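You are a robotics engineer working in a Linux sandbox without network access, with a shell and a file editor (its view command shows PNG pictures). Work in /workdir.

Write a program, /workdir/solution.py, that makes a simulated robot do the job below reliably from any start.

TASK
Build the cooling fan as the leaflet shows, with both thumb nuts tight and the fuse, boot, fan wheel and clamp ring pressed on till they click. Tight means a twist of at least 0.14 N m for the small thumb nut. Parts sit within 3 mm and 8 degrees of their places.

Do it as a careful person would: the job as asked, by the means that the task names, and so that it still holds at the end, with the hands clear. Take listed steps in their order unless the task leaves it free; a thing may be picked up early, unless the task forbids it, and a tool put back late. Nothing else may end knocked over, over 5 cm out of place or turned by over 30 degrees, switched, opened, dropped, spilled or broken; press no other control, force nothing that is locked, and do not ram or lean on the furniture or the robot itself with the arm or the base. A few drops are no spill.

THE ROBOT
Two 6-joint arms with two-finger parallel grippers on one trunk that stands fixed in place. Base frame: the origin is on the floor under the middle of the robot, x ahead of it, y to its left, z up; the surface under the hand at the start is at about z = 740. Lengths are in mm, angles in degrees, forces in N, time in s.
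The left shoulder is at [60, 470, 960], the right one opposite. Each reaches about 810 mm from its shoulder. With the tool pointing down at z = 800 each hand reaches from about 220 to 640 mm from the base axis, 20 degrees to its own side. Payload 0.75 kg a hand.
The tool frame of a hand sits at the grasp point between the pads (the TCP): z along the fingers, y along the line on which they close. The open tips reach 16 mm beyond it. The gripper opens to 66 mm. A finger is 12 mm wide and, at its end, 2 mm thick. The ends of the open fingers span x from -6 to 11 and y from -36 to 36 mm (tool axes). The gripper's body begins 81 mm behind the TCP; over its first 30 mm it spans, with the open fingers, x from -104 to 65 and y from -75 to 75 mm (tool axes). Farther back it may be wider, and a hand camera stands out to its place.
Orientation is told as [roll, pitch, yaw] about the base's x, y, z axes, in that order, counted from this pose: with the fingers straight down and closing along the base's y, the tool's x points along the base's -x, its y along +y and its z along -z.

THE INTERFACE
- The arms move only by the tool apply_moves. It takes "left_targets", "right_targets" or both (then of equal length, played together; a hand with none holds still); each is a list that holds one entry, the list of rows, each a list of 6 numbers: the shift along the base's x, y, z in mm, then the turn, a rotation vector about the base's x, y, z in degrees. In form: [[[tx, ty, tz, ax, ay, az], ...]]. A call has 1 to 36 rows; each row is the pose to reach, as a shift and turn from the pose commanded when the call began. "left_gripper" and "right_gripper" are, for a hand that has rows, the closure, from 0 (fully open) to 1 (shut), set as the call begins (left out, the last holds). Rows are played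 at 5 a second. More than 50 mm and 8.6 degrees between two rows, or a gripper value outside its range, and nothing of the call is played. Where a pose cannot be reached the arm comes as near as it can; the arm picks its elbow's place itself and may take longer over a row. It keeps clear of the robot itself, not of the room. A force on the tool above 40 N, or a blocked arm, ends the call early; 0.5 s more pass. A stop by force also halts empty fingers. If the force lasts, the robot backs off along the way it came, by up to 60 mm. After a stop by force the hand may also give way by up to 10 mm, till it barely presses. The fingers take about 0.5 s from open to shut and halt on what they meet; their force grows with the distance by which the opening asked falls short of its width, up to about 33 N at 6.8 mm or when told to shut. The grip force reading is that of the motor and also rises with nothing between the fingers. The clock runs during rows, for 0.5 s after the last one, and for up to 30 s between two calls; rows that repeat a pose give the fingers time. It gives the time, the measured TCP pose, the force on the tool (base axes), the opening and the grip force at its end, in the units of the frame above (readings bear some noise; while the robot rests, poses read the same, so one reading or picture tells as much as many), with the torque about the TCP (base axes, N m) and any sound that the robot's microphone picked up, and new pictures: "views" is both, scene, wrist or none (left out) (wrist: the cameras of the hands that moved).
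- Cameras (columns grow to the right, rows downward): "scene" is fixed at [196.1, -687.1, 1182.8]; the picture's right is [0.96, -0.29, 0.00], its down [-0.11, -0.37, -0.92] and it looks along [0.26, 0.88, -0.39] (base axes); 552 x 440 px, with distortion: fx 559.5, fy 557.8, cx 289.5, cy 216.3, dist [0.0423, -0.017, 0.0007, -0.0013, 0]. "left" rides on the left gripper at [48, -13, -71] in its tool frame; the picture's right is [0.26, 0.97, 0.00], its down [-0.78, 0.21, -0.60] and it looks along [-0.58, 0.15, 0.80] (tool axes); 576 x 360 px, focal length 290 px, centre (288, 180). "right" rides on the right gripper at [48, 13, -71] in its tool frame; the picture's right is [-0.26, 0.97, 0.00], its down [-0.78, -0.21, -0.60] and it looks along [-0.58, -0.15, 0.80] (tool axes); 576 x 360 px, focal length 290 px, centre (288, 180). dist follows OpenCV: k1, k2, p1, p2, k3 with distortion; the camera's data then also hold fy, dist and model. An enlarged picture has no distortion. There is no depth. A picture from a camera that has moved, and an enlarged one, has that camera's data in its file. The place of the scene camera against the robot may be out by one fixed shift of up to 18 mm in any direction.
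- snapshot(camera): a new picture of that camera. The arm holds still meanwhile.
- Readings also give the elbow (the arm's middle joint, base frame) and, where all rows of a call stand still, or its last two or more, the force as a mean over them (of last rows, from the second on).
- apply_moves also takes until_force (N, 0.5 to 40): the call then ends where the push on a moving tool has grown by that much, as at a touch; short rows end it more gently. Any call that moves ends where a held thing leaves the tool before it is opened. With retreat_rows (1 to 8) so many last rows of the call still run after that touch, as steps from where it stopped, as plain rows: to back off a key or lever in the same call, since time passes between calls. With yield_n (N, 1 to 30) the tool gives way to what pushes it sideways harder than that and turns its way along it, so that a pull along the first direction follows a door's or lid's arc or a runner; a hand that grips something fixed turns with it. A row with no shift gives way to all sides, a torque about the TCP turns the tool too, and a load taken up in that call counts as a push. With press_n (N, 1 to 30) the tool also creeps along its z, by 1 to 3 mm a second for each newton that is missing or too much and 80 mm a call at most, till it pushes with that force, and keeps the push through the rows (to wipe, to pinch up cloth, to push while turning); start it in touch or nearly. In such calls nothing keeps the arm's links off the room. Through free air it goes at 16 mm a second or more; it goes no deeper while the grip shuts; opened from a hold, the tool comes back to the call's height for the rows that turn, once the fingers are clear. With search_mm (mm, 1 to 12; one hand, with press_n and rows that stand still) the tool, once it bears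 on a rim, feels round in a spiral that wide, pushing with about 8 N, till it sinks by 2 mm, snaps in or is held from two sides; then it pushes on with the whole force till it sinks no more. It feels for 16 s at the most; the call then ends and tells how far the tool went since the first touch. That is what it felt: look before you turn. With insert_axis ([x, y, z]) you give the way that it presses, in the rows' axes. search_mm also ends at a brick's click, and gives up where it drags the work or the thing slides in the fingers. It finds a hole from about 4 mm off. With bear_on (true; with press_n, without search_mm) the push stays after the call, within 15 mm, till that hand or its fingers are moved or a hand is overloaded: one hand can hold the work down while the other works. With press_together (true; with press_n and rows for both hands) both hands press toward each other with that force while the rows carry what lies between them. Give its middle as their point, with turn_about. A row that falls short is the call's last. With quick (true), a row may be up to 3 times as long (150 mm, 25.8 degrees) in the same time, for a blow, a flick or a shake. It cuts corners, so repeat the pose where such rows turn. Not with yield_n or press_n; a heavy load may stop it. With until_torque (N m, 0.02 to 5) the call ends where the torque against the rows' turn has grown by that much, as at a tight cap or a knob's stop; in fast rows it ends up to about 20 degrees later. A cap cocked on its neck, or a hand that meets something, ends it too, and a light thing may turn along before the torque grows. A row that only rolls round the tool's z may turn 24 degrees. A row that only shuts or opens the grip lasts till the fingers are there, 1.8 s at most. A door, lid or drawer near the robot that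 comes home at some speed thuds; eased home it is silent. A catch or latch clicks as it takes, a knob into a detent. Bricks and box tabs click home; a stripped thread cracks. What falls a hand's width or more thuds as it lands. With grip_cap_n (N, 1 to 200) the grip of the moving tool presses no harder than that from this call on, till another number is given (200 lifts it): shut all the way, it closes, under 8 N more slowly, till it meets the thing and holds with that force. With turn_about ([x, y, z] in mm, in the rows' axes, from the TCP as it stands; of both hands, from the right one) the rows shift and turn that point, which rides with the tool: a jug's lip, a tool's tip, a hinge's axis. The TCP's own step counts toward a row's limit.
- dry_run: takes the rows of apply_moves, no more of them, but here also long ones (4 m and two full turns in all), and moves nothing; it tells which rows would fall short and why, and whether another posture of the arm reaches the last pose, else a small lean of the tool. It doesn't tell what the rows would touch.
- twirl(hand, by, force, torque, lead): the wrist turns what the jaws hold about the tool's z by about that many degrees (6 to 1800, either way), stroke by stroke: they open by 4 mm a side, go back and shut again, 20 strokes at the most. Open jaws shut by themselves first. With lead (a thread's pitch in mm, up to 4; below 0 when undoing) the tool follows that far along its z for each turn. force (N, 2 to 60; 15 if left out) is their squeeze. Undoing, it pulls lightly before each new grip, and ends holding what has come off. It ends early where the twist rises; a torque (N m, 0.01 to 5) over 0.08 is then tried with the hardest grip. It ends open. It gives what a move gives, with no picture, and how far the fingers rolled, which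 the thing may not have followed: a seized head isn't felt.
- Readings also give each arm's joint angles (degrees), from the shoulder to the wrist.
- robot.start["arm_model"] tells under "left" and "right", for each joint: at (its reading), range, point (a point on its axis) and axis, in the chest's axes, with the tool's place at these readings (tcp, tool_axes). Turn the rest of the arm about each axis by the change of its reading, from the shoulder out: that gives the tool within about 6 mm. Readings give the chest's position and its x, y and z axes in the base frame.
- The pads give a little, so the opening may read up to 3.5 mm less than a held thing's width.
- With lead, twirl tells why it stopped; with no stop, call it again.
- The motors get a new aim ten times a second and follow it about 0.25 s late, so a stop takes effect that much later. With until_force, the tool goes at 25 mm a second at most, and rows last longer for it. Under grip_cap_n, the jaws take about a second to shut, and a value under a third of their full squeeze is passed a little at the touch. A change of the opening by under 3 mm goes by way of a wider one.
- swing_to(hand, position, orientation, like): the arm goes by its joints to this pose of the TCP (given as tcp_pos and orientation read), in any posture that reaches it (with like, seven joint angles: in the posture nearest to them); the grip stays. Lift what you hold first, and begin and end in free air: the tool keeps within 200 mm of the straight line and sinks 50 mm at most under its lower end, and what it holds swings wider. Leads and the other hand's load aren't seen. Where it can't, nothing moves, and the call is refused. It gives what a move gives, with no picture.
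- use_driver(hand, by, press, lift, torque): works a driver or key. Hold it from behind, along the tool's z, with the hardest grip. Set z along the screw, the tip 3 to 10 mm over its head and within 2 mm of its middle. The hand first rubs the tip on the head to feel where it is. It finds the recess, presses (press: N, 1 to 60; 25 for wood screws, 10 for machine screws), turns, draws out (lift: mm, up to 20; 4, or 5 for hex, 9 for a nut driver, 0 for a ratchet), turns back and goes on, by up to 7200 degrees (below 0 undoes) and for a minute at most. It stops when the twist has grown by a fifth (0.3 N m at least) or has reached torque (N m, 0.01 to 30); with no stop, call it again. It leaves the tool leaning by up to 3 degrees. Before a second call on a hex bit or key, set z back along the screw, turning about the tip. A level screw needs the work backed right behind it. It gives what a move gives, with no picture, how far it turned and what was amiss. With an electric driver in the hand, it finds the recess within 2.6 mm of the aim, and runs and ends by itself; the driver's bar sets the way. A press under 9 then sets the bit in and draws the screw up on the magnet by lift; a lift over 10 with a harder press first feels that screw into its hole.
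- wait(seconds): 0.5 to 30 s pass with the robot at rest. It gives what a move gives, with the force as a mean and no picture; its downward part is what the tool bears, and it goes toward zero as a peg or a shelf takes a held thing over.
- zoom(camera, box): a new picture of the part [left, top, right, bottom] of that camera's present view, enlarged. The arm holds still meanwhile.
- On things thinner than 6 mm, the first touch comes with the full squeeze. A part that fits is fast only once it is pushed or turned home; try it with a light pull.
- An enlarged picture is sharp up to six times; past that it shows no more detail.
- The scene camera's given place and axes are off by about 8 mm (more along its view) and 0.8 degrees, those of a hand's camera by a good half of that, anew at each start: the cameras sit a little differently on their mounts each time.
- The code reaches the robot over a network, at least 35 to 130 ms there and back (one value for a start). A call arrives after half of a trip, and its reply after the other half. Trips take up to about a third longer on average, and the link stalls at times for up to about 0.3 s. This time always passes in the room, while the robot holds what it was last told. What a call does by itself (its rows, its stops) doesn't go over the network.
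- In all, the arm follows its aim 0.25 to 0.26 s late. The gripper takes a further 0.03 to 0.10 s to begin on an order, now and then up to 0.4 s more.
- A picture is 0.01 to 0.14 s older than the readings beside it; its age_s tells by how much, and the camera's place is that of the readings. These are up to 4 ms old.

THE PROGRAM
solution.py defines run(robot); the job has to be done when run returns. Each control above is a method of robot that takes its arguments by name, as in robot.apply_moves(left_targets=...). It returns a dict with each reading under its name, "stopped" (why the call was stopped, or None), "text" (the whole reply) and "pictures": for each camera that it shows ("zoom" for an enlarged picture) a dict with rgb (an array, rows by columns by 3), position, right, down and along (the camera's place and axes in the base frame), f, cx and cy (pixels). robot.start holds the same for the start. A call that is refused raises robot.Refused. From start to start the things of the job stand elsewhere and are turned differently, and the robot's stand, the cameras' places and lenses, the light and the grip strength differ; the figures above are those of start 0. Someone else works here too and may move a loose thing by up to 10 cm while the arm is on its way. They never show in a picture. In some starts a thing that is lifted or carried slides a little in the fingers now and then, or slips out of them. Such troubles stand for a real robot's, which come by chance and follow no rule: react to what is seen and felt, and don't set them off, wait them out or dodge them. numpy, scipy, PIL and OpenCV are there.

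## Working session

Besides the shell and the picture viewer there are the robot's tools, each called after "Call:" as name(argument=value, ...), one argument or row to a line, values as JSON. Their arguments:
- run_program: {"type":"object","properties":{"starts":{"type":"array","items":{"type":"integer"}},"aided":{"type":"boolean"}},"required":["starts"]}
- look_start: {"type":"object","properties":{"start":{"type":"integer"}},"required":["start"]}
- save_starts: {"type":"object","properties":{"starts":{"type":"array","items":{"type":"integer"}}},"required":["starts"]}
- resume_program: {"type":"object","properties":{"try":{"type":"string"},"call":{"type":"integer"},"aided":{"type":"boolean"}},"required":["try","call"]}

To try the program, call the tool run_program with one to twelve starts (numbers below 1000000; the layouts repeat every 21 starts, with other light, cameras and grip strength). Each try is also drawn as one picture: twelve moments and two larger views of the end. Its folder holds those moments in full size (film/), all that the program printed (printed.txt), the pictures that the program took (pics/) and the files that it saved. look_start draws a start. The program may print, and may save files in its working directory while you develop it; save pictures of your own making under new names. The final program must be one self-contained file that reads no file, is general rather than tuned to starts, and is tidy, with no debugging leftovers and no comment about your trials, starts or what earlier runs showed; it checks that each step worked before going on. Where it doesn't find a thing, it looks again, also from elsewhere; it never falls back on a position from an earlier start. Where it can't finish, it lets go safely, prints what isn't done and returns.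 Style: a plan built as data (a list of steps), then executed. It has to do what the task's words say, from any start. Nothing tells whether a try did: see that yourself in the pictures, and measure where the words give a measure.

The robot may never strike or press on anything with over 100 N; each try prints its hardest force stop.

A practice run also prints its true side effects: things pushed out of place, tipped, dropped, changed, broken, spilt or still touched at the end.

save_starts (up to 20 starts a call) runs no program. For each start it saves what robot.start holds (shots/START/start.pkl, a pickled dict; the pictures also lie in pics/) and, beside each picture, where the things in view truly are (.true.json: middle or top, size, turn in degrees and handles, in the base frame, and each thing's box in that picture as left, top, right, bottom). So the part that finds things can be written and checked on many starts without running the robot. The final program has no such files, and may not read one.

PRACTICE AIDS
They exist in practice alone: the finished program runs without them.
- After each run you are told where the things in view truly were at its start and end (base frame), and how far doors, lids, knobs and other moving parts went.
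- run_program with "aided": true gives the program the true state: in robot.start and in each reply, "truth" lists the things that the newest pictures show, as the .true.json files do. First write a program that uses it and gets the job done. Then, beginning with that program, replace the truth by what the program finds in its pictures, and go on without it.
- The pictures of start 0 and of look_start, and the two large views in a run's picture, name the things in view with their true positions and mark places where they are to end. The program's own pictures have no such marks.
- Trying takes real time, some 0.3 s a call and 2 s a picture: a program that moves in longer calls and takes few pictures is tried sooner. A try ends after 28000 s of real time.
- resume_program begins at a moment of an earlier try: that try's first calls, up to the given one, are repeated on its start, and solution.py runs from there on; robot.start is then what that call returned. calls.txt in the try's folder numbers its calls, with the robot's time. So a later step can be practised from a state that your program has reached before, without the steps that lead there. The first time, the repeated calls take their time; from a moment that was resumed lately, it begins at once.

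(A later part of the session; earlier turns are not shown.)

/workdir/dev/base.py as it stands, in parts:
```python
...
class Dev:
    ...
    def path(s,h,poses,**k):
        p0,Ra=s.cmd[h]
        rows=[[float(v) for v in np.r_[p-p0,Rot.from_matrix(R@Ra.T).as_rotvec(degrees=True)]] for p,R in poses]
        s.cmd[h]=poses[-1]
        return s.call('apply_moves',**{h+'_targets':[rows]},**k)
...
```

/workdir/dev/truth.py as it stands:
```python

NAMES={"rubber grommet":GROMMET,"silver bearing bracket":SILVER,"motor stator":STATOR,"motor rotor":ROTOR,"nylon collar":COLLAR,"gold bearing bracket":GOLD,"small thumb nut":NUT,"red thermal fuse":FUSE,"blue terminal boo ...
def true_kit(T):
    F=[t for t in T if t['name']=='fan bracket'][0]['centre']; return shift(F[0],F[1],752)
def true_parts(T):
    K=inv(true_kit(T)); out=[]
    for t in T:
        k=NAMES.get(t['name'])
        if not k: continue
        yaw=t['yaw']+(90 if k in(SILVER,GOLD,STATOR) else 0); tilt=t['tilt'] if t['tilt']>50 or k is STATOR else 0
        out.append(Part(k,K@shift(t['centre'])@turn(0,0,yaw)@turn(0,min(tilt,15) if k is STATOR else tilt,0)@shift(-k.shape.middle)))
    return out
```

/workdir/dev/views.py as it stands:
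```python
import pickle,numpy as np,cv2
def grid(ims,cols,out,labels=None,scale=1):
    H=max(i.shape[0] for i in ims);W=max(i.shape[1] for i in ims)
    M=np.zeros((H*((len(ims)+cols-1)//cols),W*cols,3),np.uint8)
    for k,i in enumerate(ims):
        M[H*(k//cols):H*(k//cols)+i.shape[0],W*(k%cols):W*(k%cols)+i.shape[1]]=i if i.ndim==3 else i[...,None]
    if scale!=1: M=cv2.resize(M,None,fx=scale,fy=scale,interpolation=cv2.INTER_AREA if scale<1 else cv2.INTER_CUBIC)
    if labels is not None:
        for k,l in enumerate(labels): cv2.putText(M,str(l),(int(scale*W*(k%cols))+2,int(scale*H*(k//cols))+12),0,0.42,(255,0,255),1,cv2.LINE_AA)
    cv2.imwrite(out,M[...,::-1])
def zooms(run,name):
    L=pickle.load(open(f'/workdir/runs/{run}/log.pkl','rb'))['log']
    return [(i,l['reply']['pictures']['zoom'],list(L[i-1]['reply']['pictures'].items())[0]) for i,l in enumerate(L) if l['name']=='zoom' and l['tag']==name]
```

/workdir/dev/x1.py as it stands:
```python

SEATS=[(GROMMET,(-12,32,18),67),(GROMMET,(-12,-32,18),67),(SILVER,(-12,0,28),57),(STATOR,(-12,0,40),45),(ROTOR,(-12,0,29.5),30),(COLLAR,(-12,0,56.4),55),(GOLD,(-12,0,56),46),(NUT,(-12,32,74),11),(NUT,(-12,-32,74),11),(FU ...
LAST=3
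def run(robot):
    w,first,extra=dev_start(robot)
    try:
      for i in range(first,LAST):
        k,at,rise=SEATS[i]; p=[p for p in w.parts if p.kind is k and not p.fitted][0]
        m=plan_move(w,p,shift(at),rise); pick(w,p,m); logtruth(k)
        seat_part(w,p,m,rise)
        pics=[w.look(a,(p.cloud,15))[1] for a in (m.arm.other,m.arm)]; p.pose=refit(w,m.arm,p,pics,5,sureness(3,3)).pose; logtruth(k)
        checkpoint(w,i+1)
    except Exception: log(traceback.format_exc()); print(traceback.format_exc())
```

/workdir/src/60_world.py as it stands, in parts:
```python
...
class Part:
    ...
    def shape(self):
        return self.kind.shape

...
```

```bash
cd /workdir/runs/013_start0; cut -c1-210 log.txt | grep -v bearings | head -120; grep bearings log.txt | head -24
```

```text
[3 8 5]   travel left [-29.  13.  85.  -8.  81.  31.] miss [ 0.45 -0.7  -1.53  0.05 -0.1  -0.22]
[6 12 9]   travel left [-46.  11. 108.   3.  41. -23.] miss [ 1.24  0.31  0.79 -0.16  0.1   0.11]
[9 16 13]   travel left [-35.  15. 116. -24.  23.  31.] miss [-1.82  0.22 -1.72  0.29  0.52 -0.07]
[16 25 20] friction [0.19 0.77 0.43 0.18 0.24 0.15]
[17 33 25]   travel right [ 45.  57.  11.   9. 111. -24.] miss [-18.85 -14.46 -61.49  -8.53   8.78   0.41]
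[20 38 29]   travel right [57. 40. 60. -2. 59. 19.] miss [ 2.74 -1.83 -1.01 -0.43  0.09 -0.21]
[23 41 33]   travel right [ 49.  40.  71.  13.  40. -18.] miss [ 1.19  0.72  2.78  0.12 -0.41 -0.21]
[30 50 41] friction [0.09 0.82 0.47 0.1  0.17 0.21]
[31 51 42] CHECKPOINT 0 call 31
[31 51 42] PLAN grommet [-171.  265.   -7.] left (0, 0, 6.5) az -14 lean 0 -> [-12.  32.  18.] az -30 lean 0 [-37.  52.  60.  -1.  68.  -5.]
[32 54 44]   travel left [-18.  12. 131.  -1.  36.  -1.] miss [ 4.69 -1.93  4.05 -0.37 -0.96  0.15]
[35 55 47]  refit o001 grommet score 0.89 share 1.00 [-171.28  265.78   -9.87] tilt [-1.7 -0.2] yaw -11.5 moved [-0.25  0.77  2.13  0.15 -1.66  0.51]
[36 57 48]     glide [-168.73  264.79   27.71] miss [-0.6  -0.44 -2.16  0.25  0.29  0.15]
[39 58 52]  refit o002 grommet score 0.88 share 1.00 [-170.77  265.82  -11.  ] tilt [-1.5 -0. ] yaw -12.9 moved [ 0.51  0.04 -1.13 -0.07  0.19 -1.43]
[40 60 53]     glide [-167.97  264.9    14.57] miss [-1.75 -0.25 -1.   -0.07  0.43 -0.15]
[41 61 54]     glide [-167.89  264.9     8.58] miss [ 2.04  1.62  0.66  0.05 -0.55  0.36]
[42 62 54]     edge z -4.4 [2.16 1.61 0.63] -> [-0.15  0.07  0.07  0.2  -0.08  0.06] F [-2.6  1.4  1.9] w 30.1
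[43 64 57]   grip 0.0 -> 14.4 32.7 moved [-0.1 -0.1 -0.2  0.  -0.  -0. ]
[44 66 60]     glide [-168.16  264.83   53.44] miss [ 1.07 -1.06  1.76 -0.2  -0.28  0.04]
[47 67 64]  refit o003 grommet score 0.79 share 0.82 [-168.47  264.47   33.49] tilt [ 2.4 -0.5] yaw -13.7 moved [ 0.77  0.08 -2.71  0.58  4.33  1.18]
[47 67 64]   TRUTH rubber grommet [-169.  264.   40.] -12.0 0 [35. 45.]
[47 67 64]   TRUTH rubber grommet [-239.  262.   -7.] -56.0 0 [-12.  -2.]
[49 79 77]   travel left [-37.  41.  62.   1.  72.  -4.] miss [ 0.1   1.72 -4.11  0.15  0.32 -0.35]
[50 85 84]   travel right [ 38.  54.  43.  38.  66. -66.] miss [ 2.14  0.01 -3.16  0.13 -0.41  0.4 ]
[56 88 89]  refit o004 grommet score 0.69 share 0.88 [-12.45  32.18 103.24] tilt [0.1 0.2] yaw -35.3 moved [-1.37  0.43  2.67 -0.43  0.14 -5.  ]
[57 90 91]     glide [-10.14  30.48 111.57] miss [-1.17  0.59 -0.53  0.05  0.32  0.09]
[63 93 97]  refit o005 grommet score 0.67 share 0.86 [-13.48  32.24  89.87] tilt [1.  0.7] yaw -39.5 moved [ 0.21 -0.2  -0.52 -0.87  0.76 -4.35]
[64 94 98]     edge z 87.0 [-1.48  0.24  2.5 ] -> [ 0.37 -0.1  -0.38 -0.32  0.06 -0.34] F [ 1.7 -2.2  1.6] w 14.4
[65 95 99]     edge z 86.0 [ 0.37 -0.1   2.  ] -> [ 0.16  0.    1.01 -0.32  0.06  0.1 ] F [ 0.4 -0.5  2.3] w 14.4
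[66 96 100]     edge z 85.1 [0.16 0.   2.  ] -> [ 0.52 -0.68  1.08 -0.57 -0.12 -0.12] F [ 1.9 -1.4  2.4] w 14.4
[67 97 101]     edge z 84.0 [ 0.52 -0.68  2.  ] -> [ 0.54 -0.89  0.9  -0.63 -0.2  -0.22] F [ 2.8 -1.7  6.8] w 14.4
[68 98 103]     edge z 83.9 [ 0.54 -0.89  2.  ] -> [ 0.48 -0.93  1.91 -0.47 -0.31 -0.21] F [ 1.4 -0.8  8. ] w 14.4
[69 99 105]     edge z 83.7 [ 0.48 -0.93  4.5 ] -> [ 0.4  -0.9   4.31 -0.38 -0.37 -0.2 ] F [-7.2  3.6  9.4] w 14.4
[70 100 106]     edge z 83.6 [ 0.4 -0.9  7. ] -> [ 0.29 -0.89  6.9  -0.39 -0.37 -0.2 ] F [-5.6  2.5  9.7] w 14.4
[71 100 107]     edge z 75.5 [ 0.29 -0.89  9.5 ] -> [ 0.26 -0.45  1.44 -0.09 -0.08 -0.29] F [-0.4  0.4  2.4] w 14.4
[77 103 114]  refit o006 grommet score 0.71 share 0.83 [-11.68  31.61  74.79] tilt [-0.1  0.1] yaw -41.1 moved [ 0.14  0.   -0.11  0.06 -0.01 -0.89]
[78 104 116]     edge z 73.5 [ 0.32 -0.39  5.  ] -> [ 0.32 -0.59  3.7  -0.07 -0.12 -0.  ] F [-1.2  0.   4.3] w 14.4
[79 105 118]     edge z 67.0 [ 0.32 -0.59  7.5 ] -> [-0.66  0.3   1.05  0.34  0.33  0.01] F [-3.8  2.4  0.6] w 14.4
[80 106 119]     edge z 64.7 [-0.66  0.3   5.  ] -> [ 0.18 -0.23  2.69  0.23  0.17 -0.1 ] F [-0.1 -1.2  2.3] w 14.4
[81 107 121]     edge z 63.0 [ 0.18 -0.23  5.  ] -> [-0.03 -0.33  3.3   0.22  0.17 -0.1 ] F [-1.1  1.   4.4] w 14.4
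[82 108 122]     edge z 59.2 [-0.03 -0.33  5.  ] -> [-0.33  0.16  1.12  0.39  0.42 -0.1 ] F [-3.1  1.5  0.8] w 14.4
[83 109 123]     edge z 56.3 [-0.33  0.16  5.  ] -> [-0.15 -0.33  2.11  0.39  0.43 -0.11] F [-3.4  2.5  2.5] w 14.4
[84 109 125]     edge z 55.4 [-0.15 -0.33  5.  ] -> [ 0.17 -0.35  4.1   0.33  0.34 -0.11] F [-2.6  1.4  5.9] w 14.4
[85 110 126]     edge z 52.7 [ 0.17 -0.35  7.5 ] -> [ 0.03 -0.32  4.81  0.38  0.43 -0.11] F [-7.3  5.6  7.6] w 14.4
[86 111 128]     edge z 50.2 [ 0.03 -0.32  5.  ] -> [ 0.19 -0.49  2.51  0.44  0.52 -0.11] F [-4.4  3.   3. ] w 14.4
[87 112 129]     edge z 47.4 [ 0.19 -0.49  5.  ] -> [ 0.15 -0.44  2.19  0.27  0.27 -0.12] F [ 0.2 -0.3  3.2] w 14.4
[88 113 131]     edge z 44.5 [ 0.15 -0.44  5.  ] -> [-0.06 -0.53  2.11  0.26  0.28 -0.13] F [-1.2  1.2  3.9] w 14.4
[89 114 133]     edge z 40.5 [-0.06 -0.53  5.  ] -> [-0.07 -0.41  0.98  0.03 -0.04 -0.24] F [ 2.4 -0.9  2. ] w 14.4
[90 114 134]     edge z 36.6 [-0.07 -0.41  5.  ] -> [-0.08 -0.49  1.09 -0.2  -0.37 -0.26] F [ 1.9 -1.8  1.7] w 14.4
[91 115 136]     edge z 32.8 [-0.08 -0.49  5.  ] -> [ 0.08 -0.4   1.28 -0.51 -0.63 -0.38] F [ 2.3 -1.4  1.8] w 14.4
[92 116 137]     edge z 28.5 [ 0.08 -0.4   5.  ] -> [-0.39  0.22  0.71 -0.49 -0.77 -0.38] F [-4.2  2.8  2. ] w 14.4
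[93 117 139]     edge z 25.8 [-0.39  0.22  5.  ] -> [-0.02 -0.18  2.22 -0.26 -0.44 -0.17] F [-3.3  2.   1.5] w 14.4
[94 118 140]     edge z 23.0 [-0.02 -0.18  5.  ] -> [-0.16  0.15  2.21 -0.21 -0.35 -0.18] F [-6.6  4.7  2.7] w 14.4
[95 118 141]     edge z 20.9 [-0.16  0.15  4.97] -> [-0.25 -0.38  2.89 -0.04 -0.1  -0.27] F [-5.8  4.   1. ] w 14.4
[96 119 142]     edge z 20.0 [-0.25 -0.38  2.89] -> [ 0.05 -0.57  2.   -0.04 -0.1  -0.27] F [-10.3   7.5   3.9] w 14.4
[97 120 144]     edge z 19.8 [ 0.05 -0.57  2.  ] -> [ 0.14 -0.57  1.8  -0.04 -0.1  -0.27] F [-4.3  3.6  2.9] w 14.4
[98 121 145]     edge z 19.6 [ 0.14 -0.57  4.3 ] -> [ 0.14 -0.67  4.1  -0.04 -0.1  -0.27] F [-5.3  3.8  6.1] w 14.4
[99 122 147]     edge z 18.8 [ 0.14 -0.67  6.6 ] -> [ 0.24 -0.56  5.8  -0.04 -0.1  -0.27] F [-8.1  5.7  9.6] w 14.4
[100 123 148]     edge z 18.7 [ 0.24 -0.56  0.8 ] -> [ 0.26 -0.59  0.7  -0.1  -0.18 -0.28] F [-7.3  5.   6.5] w 14.4
[101 124 150]     edge z 18.7 [ 0.26 -0.59  3.2 ] -> [ 0.23 -0.56  3.2  -0.04 -0.1  -0.27] F [-8.2  6.1  6.1] w 14.4
[102 124 151]     edge z 18.7 [ 0.23 -0.56  5.7 ] -> [ 0.26 -0.68  5.7  -0.1  -0.18 -0.28] F [-6.1  5.   9.4] w 14.4
[103 125 152]     edge z 18.5 [ 0.26 -0.68  8.2 ] -> [ 0.46 -0.78  8.   -0.1  -0.18 -0.28] F [-8.7  5.4 11. ] w 14.4
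[104 126 154]     edge z 18.4 [ 0.46 -0.78 10.5 ] -> [ 0.59 -0.9  10.4  -0.16 -0.26 -0.28] F [-9.8  8.3 13.5] w 14.4
[110 129 162]  refit o007 grommet score 0.63 share 0.82 [-11.06  31.6   17.63] tilt [ 1.9 -1.6] yaw -42.1 moved [ 0.06  0.16 -0.59  1.63  1.97 -0.78]
[111 132 165]   grip 21.4 -> 21.4 0.1 moved [-0.1  0.   0.2 -0.  -0.   0.1]
[112 134 167]     glide [-11.92  30.05  80.57] miss [-0.09  0.9  -0.99  0.24  0.17 -0.04]
[118 137 171]  refit o008 grommet score 0.64 share 1.00 [-11.61  31.79  18.33] tilt [-2.1  0.7] yaw -44.8 moved [-0.55  0.19  0.71 -2.25 -3.98 -2.66]
[118 137 171]   TRUTH rubber grommet [-11.  32.  23.] -30.0 0 [18. 28.]
[118 137 171]   TRUTH rubber grommet [-239.  262.   -7.] -56.0 0 [-12.  -2.]
[119 138 171] CHECKPOINT 1 call 119
[119 138 172] PLAN grommet [-239.  262.   -7.] left (0, 0, 6.5) az 149 lean 15 -> [-12. -32.  18.] az -90 lean 15 [ -37.   52.   60.  -15.   59. -119.]
[120 143 175]   travel left [-26.  13. 132.   0.  49.   6.] miss [ 0.05 -0.94  0.28 -0.1  -0.31  0.04]
[123 144 177]  refit o009 grommet score 0.89 share 1.00 [-241.34  262.35   -5.47] tilt [ 0.7 -0.9] yaw -58.2 moved [-2.33  0.32  6.53  0.85  0.74 -2.2 ]
[124 146 178]     glide [-233.12  257.39   30.38] miss [-0.66  1.64 -0.83 -0.3   0.26  0.05]
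[127 147 180]  refit o010 grommet score 0.90 share 1.00 [-242.53  262.59   -5.69] tilt [-0.5 -0.4] yaw -57.9 moved [-1.19  0.25 -0.22 -0.45 -1.24  0.31]
[128 149 181]     glide [-236.2   258.67   18.44] miss [ 0.47 -0.71  0.25  0.35  0.25 -0.03]
[129 150 182]     glide [-236.85  259.09   12.49] miss [-0.73  0.05  0.7   0.12 -0.09 -0.24]
[130 152 183]   grip 0.0 -> 14.6 33.2 moved [-0.93  1.18 -1.2  -0.3   0.07  0.37]
[131 154 186]     glide [-238.52  260.32   56.98] miss [ 1.18 -1.17  1.42 -0.4  -0.46 -0.  ]
[134 155 188]  refit o011 grommet score 0.82 share 0.93 [-239.42  261.07   37.74] tilt [-4.1 -2.3] yaw -30.0 moved [ 1.39 -0.3  -3.25  2.25 -3.15  0.11]
[134 155 188]   TRUTH rubber grommet [-11.  32.  23.] -30.0 0 [18. 28.]
[134 155 188]   TRUTH rubber grommet [-239.  261.   40.] -59.0 3 [35. 46.]
[136 170 203]   travel left [ -38.   43.   61.  -13.   63. -121.] miss [-0.17  0.9  -5.4   0.06  0.39 -0.01]
[137 176 210]   travel right [ 61.  34.  80. -25.  37.  49.] miss [ 0.22  2.08 -5.82 -0.08  0.33  0.  ]
[143 178 216]  refit o012 grommet score 0.72 share 0.94 [-12.29 -31.11  95.47] tilt [ 0.2 -0.6] yaw 94.7 moved [-0.07  0.09 -0.26  0.07 -0.07  4.55]
[144 180 218]     glide [-12.84 -28.1  113.06] miss [-0.11  1.77 -2.69  0.14  0.2   0.28]
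[150 183 225]  refit o013 grommet score 0.81 share 0.91 [-12.29 -29.58  87.37] tilt [-0.9  0.2] yaw 93.4 moved [ 0.14  0.14 -0.33 -0.38 -1.03 -1.62]
[151 184 227]     edge z 88.2 [-0.29  2.42  0.87] -> [-0.45  0.87  1.68 -0.64 -0.83 -0.03] F [-6.7  5.  -0.4] w 14.6
[152 185 228]     edge z 88.2 [-0.45  0.87  1.68] -> [-0.83 -0.33  1.69 -0.93 -0.62  0.12] F [-5.7  3.4  1.4] w 14.6
[153 186 229]     edge z 88.4 [-0.83 -0.33  1.69] -> [ 1.92 -0.83  1.92 -1.17 -1.28  0.32] F [-1.9  1.   0.9] w 14.6
[154 187 230]     edge z 84.6 [ 1.92 -0.83  1.92] -> [-0.02  0.47 -1.88 -0.96 -0.99  0.22] F [ 3.  -2.   2.7] w 14.6
[155 188 231]     edge z 83.5 [-0.02  0.47  2.  ] -> [-0.4   0.53  0.9  -0.85 -0.72  0.31] F [-3.7  2.6  1.2] w 14.6
[156 189 232]     edge z 83.1 [-0.4   0.53  2.  ] -> [-0.51  0.53  1.6  -0.85 -0.71  0.31] F [-1.   1.6  3.1] w 14.6
[157 189 234]     edge z 80.2 [-0.51  0.53  4.5 ] -> [-0.4   0.45  1.6  -0.84 -0.52  0.35] F [-4.1  2.6  2.2] w 14.6
[158 190 235]     edge z 79.8 [-0.4   0.45  2.  ] -> [-0.08  0.21  1.61 -0.95 -0.61  0.38] F [ 1.1 -1.   2.6] w 14.6
[159 191 237]     edge z 75.5 [-0.08  0.21  4.5 ] -> [-0.77 -0.03  0.2  -0.85 -0.5   0.05] F [-4.5  4.   1.1] w 14.6
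[165 194 245]  refit o014 grommet score 0.79 share 0.91 [-12.48 -32.13  74.65] tilt [-0.4  1.3] yaw 93.2 moved [-0.01 -0.02 -0.29 -0.35 -0.13 -0.4 ]
[166 195 247]     edge z 71.8 [-0.48 -0.13  5.  ] -> [-0.2   0.11  2.1  -0.97 -0.42 -0.1 ] F [-4.6  4.   3.4] w 14.6
[167 196 249]     edge z 66.7 [-0.2   0.11  5.  ] -> [ 0.23  0.16 -0.09 -0.67 -0.24  0.34] F [-7.2  5.6  0. ] w 14.6
[168 197 250]     edge z 64.6 [0.23 0.16 5.  ] -> [ 0.62 -0.23  2.91 -0.67 -0.24  0.43] F [-0.6  0.1  2.3] w 14.6
[169 198 252]     edge z 63.7 [ 0.62 -0.23  5.  ] -> [ 0.5  -0.42  4.1  -0.67 -0.24  0.33] F [-1.5 -1.1  2.8] w 14.6
[170 199 254]     edge z 57.2 [ 0.5  -0.42  7.5 ] -> [-0.06  0.18  1.01 -0.26  0.04  0.24] F [-6.5  4.7  2.7] w 14.6
[171 200 255]     edge z 54.9 [-0.06  0.18  5.  ] -> [ 0.23 -0.11  2.71 -0.27  0.04  0.34] F [-1.1  0.1  2.6] w 14.6
[172 200 257]     edge z 52.2 [ 0.23 -0.11  5.  ] -> [ 0.3  -0.06  2.31 -0.17  0.04  0.34] F [-1.4  1.3  1.8] w 14.6
[173 201 259]     edge z 48.1 [ 0.3  -0.06  5.  ] -> [0.02 0.14 0.91 0.03 0.14 0.11] F [-6.4  3.7  2.2] w 14.6
[174 202 260]     edge z 45.9 [0.02 0.14 5.  ] -> [-0.03  0.26  2.81  0.03  0.24  0.18] F [-2.7  1.2  3. ] w 14.6
[175 203 262]     edge z 42.5 [-0.03  0.26  5.  ] -> [-0.24  0.32  1.6   0.14  0.43  0.12] F [-4.8  4.   1.9] w 14.6
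[176 204 263]     edge z 39.4 [-0.24  0.32  5.  ] -> [ 0.49 -0.57  1.92 -0.08 -0.03 -0.05] F [ 0.6 -1.3  3.6] w 14.6
[177 204 265]     edge z 37.6 [ 0.49 -0.57  5.  ] -> [ 0.4  -0.4   3.21 -0.19 -0.12 -0.03] F [ 0.9 -1.3  1.9] w 14.6
[178 205 267]     edge z 36.9 [ 0.4 -0.4  5. ] -> [ 0.52 -0.4   4.31 -0.2  -0.21 -0.01] F [-0.9  0.2  3.9] w 14.6
[179 206 269]     edge z 30.9 [ 0.52 -0.4   7.5 ] -> [-0.02  0.25  1.5   0.11  0.07  0.01] F [-7.2  4.   1.7] w 14.6
[180 207 271]     edge z 29.3 [-0.02  0.25  5.  ] -> [-0.38  0.26  3.4   0.11  0.16 -0.02] F [-4.7  3.   3.9] w 14.6
[181 208 273]     edge z 27.2 [-0.38  0.26  5.  ] -> [-0.29  0.31  2.8   0.21  0.16 -0.03] F [-4.   2.6  2.2] w 14.6
[182 209 275]     edge z 23.0 [-0.29  0.31  5.  ] -> [-0.33  0.13  0.81  0.21  0.17 -0.03] F [-4.2  3.2  2.2] w 14.6
[183 210 276]     edge z 19.9 [-0.33  0.13  4.96] -> [-0.07  0.34  1.87  0.21  0.17 -0.14] F [-1.2  2.1  1.7] w 14.6
[184 210 278]     edge z 19.5 [-0.07  0.34  1.87] -> [ 0.02  0.34  1.47  0.21  0.17 -0.14] F [-2.2  1.7  2.8] w 14.6
[185 211 279]     edge z 19.1 [0.02 0.34 3.97] -> [ 0.08 -0.4   3.58  0.1  -0.01 -0.19] F [-0.2 -0.7  3.8] w 14.6
[186 212 280]     edge z 18.4 [ 0.08 -0.4   6.08] -> [ 0.09 -0.36  5.38  0.2  -0.02 -0.09] F [-8.1  6.2  6.4] w 14.6
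[192 215 289]  refit o015 grommet score 0.69 share 0.92 [-11.62 -32.33  18.54] tilt [ 0.8 -0.8] yaw 94.7 moved [-0.16  0.16 -0.18  0.78  0.92  1.6 ]
[193 217 292]   grip 21.6 -> 21.4 0.1 moved [ 0.1  0.   0.   0.1 -0.   0. ]
[11 18 15]   bearings left 0.65 [-0.43  1.49 -0.19  0.94  0.15  2.08]
[11 18 16]   bearings left 0.70 [ 0.68  0.48  0.95  0.22  0.57 -0.14]
[11 18 16]   bearings left 0.74 [-0.71 -0.25 -1.17 -0.19 -0.   -0.21]
[25 42 36]   bearings right 0.73 [-0.57  4.47 -3.74 -3.66 -4.18 -3.43]
[25 42 36]   bearings right 0.70 [-2.35  0.11 -1.68  0.34  0.12 -0.19]
[25 42 36]   bearings right 0.70 [ 1.49 -0.97  0.79  0.26  0.2  -0.3 ]
[35 55 47]   bearings left 0.68 [ 1.45  0.53  0.26 -0.03 -0.07  0.  ]
[39 58 52]   bearings left 0.72 [ 0.54  0.17 -0.22 -0.02  0.21  0.02]
[47 67 64]   bearings left 0.68 [-0.17 -0.02 -0.04  0.07 -0.1  -0.06]
[53 86 87]   bearings right 0.66 [ 1.77 -0.95  1.47 -0.11  0.26  0.72]
[56 88 89]   bearings left 0.75 [ 0.42 -1.01 -0.18  0.17 -0.24  0.04]
[60 91 94]   bearings right 0.63 [ 0.74 -0.05 -0.54  0.03  0.02  0.27]
[63 93 96]   bearings left 0.74 [ 0.08 -0.18 -0.29  0.04 -0.06  0.01]
[74 101 111]   bearings right 0.67 [-0.13  0.08 -0.23  0.03 -0.04 -0.13]
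[77 103 114]   bearings left 0.76 [-0.18 -0.04  0.05 -0.04 -0.03  0.01]
[107 127 157]   bearings right 0.73 [-0.94  0.26 -0.12  0.   -0.13 -0.24]
[110 129 161]   bearings left 0.74 [ 0.15  0.3  -0.08  0.08  0.17 -0.02]
[115 135 169]   bearings right 0.74 [-0.35  0.11 -0.05 -0.01 -0.06 -0.13]
[118 137 170]   bearings left 0.76 [-0.24 -0.38 -0.07  0.   -0.24  0.04]
[123 144 177]   bearings left 0.83 [-0.33  0.5   0.58 -0.01  0.1   0.09]
[127 147 179]   bearings left 0.79 [-0.29 -0.02  0.26  0.02  0.05 -0.03]
[134 155 188]   bearings left None [0. 0. 0. 0. 0. 0.]
[140 177 213]   bearings right 0.73 [-0.98 -1.24 -0.42  0.05 -0.17 -0.22]
[143 178 216]   bearings left 0.73 [-0.04 -0.71 -0.39  0.12 -0.44  0.02]
```

```bash
cd /workdir/runs/013_start0; tail -14 log.txt | cut -c1-200 | head -3; grep -A14 'PLAN silver' log.txt | cut -c1-200; cat > /workdir/ov.py <<'EOF'
import sys,glob,cv2,numpy as np
sys.path.insert(0,'/workdir/dev')
from views import grid
run=glob.glob('/workdir/runs/'+sys.argv[1]+'*')[0]; ims=[];lab=[]
for n in sys.argv[2:]:
    f=glob.glob(f'{run}/pics/*{int(n[1:]):03d}_*.png')[0] if n[0]=='p' else glob.glob(f'{run}/o/{int(n):03d}_*.jpg')[0]
    im=cv2.imread(f)[...,::-1]
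    for k in range(0,im.shape[1],576): ims.append(im[:,k:k+576]); lab.append(n)
grid(ims,min(3,len(ims)) if len(ims)<10 else 4,'/tmp/a.png',lab,.8 if len(ims)<10 else .62)
EOF
python /workdir/ov.py 013 2 3 5 7 17 18 19; ls pics | head -3
```

```text
    ~~~~~~~~^^^^^^
  File "solution.py", line 1476, in <lambda>
    g=lambda *a,**k: w(f,*a,**k)
[201 224 301] PLAN silver bracket [-108.  157.    6.] left (0, 0, 6.7) az 46 lean 5 -> [-12.   0.  28.] az -90 lean 5 [-38.  52.  56.  -5.  68.  56.]
[202 229 305]   travel left [-33.  23. 109.   6.  47. -81.] miss [ 1.67 -2.76  2.16 -0.43 -0.34 -0.13]
[205 230 309]   bearings left 0.67 [-0.27  0.98 -0.65  0.3  -0.2  -0.12]
[205 230 309]  refit o017 silver bracket score 0.74 share 0.88 [-108.94  159.25   -2.2 ] tilt [ 1.5 -3.6] yaw -44.4 moved [-0.9   2.2  -2.2   3.6   1.55 -0.5 ]
[206 232 311]     glide [-107.07  158.54   35.73] miss [ 0.91 -0.16  1.72 -0.04 -0.21  0.17]
[209 233 313]   bearings left 0.81 [ 0.27  1.24 -0.83 -0.01  0.01  0.05]
[209 233 314]  refit o018 silver bracket score 0.76 share 0.89 [-109.3   163.17   -6.56] tilt [ 0.6 -3. ] yaw -44.4 moved [-0.36  3.92 -4.35 -0.65 -0.89  0.08]
[210 236 316]     glide [-107.58  163.47   19.43] miss [ 0.4   0.21 -1.2  -0.11  0.   -0.31]
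[211 237 318]     glide [-107.43  163.82   13.44] miss [ 0.23 -0.26  3.7  -0.26 -0.13 -0.13]
[212 238 321]     edge z 3.6 [ 0.26 -0.32  3.7 ] -> [ 0.57 -0.56  3.51 -0.34 -0.2  -0.04] F [-6.6  3.1 19.9] w 32.2
[213 238 324]     edge z 3.4 [ 0.57 -0.56  3.51] -> [ 1.44 -0.95  3.32 -0.21 -0.48 -0.46] F [-9.2  5.4 24.6] w 31.7
[214 239 326]     edge z 3.4 [ 1.44 -0.95  3.32] -> [ 1.51 -1.13  3.23 -0.01 -0.71 -0.16] F [-11.8   7.   30.7] w 31.5
[215 240 329]     edge z 3.2 [ 1.51 -1.13  3.23] -> [ 1.56 -1.18  3.04 -0.14 -0.56 -0.16] F [-10.    6.7  35.1] w 31.4
[216 241 332]    TEXT apply_moves ['stops so far: 1, the hardest at 40 N', 'stopped in row 1 (left hand): the force on the tool passed its limit at 40 N (the readings are from after the stop); the com
[216 241 332] Traceback (most recent call last):
000_left.json
000_left.png
000_right.jsonTraceback (most recent call last):
  File "/workdir/ov.py", line 6, in <module>
    f=glob.glob(f'{run}/pics/*{int(n[1:]):03d}_*.png')[0] if n[0]=='p' else glob.glob(f'{run}/o/{int(n):03d}_*.jpg')[0]
                                                                            ~~~~~~~~~~~~~~~~~~~~~~~~~~~~~~~~~~~~~~~~^^^
IndexError: list index out of range
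```

View /tmp/a.png

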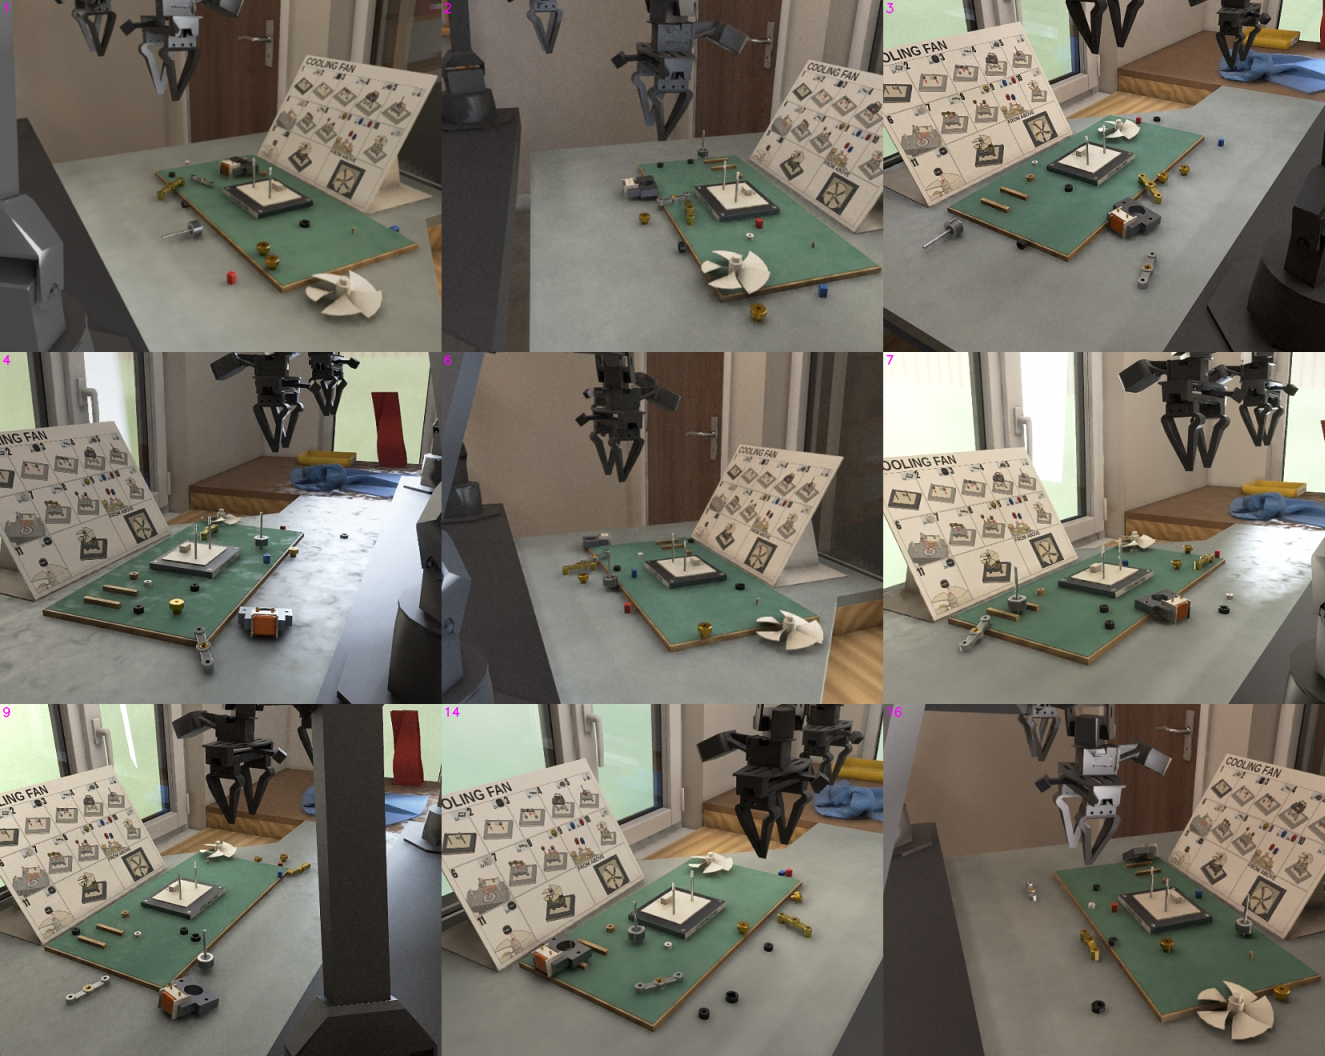

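```bash
cd /workdir; python ov.py 013 2 3 5 7 17 18
```

```text
(no output)
```

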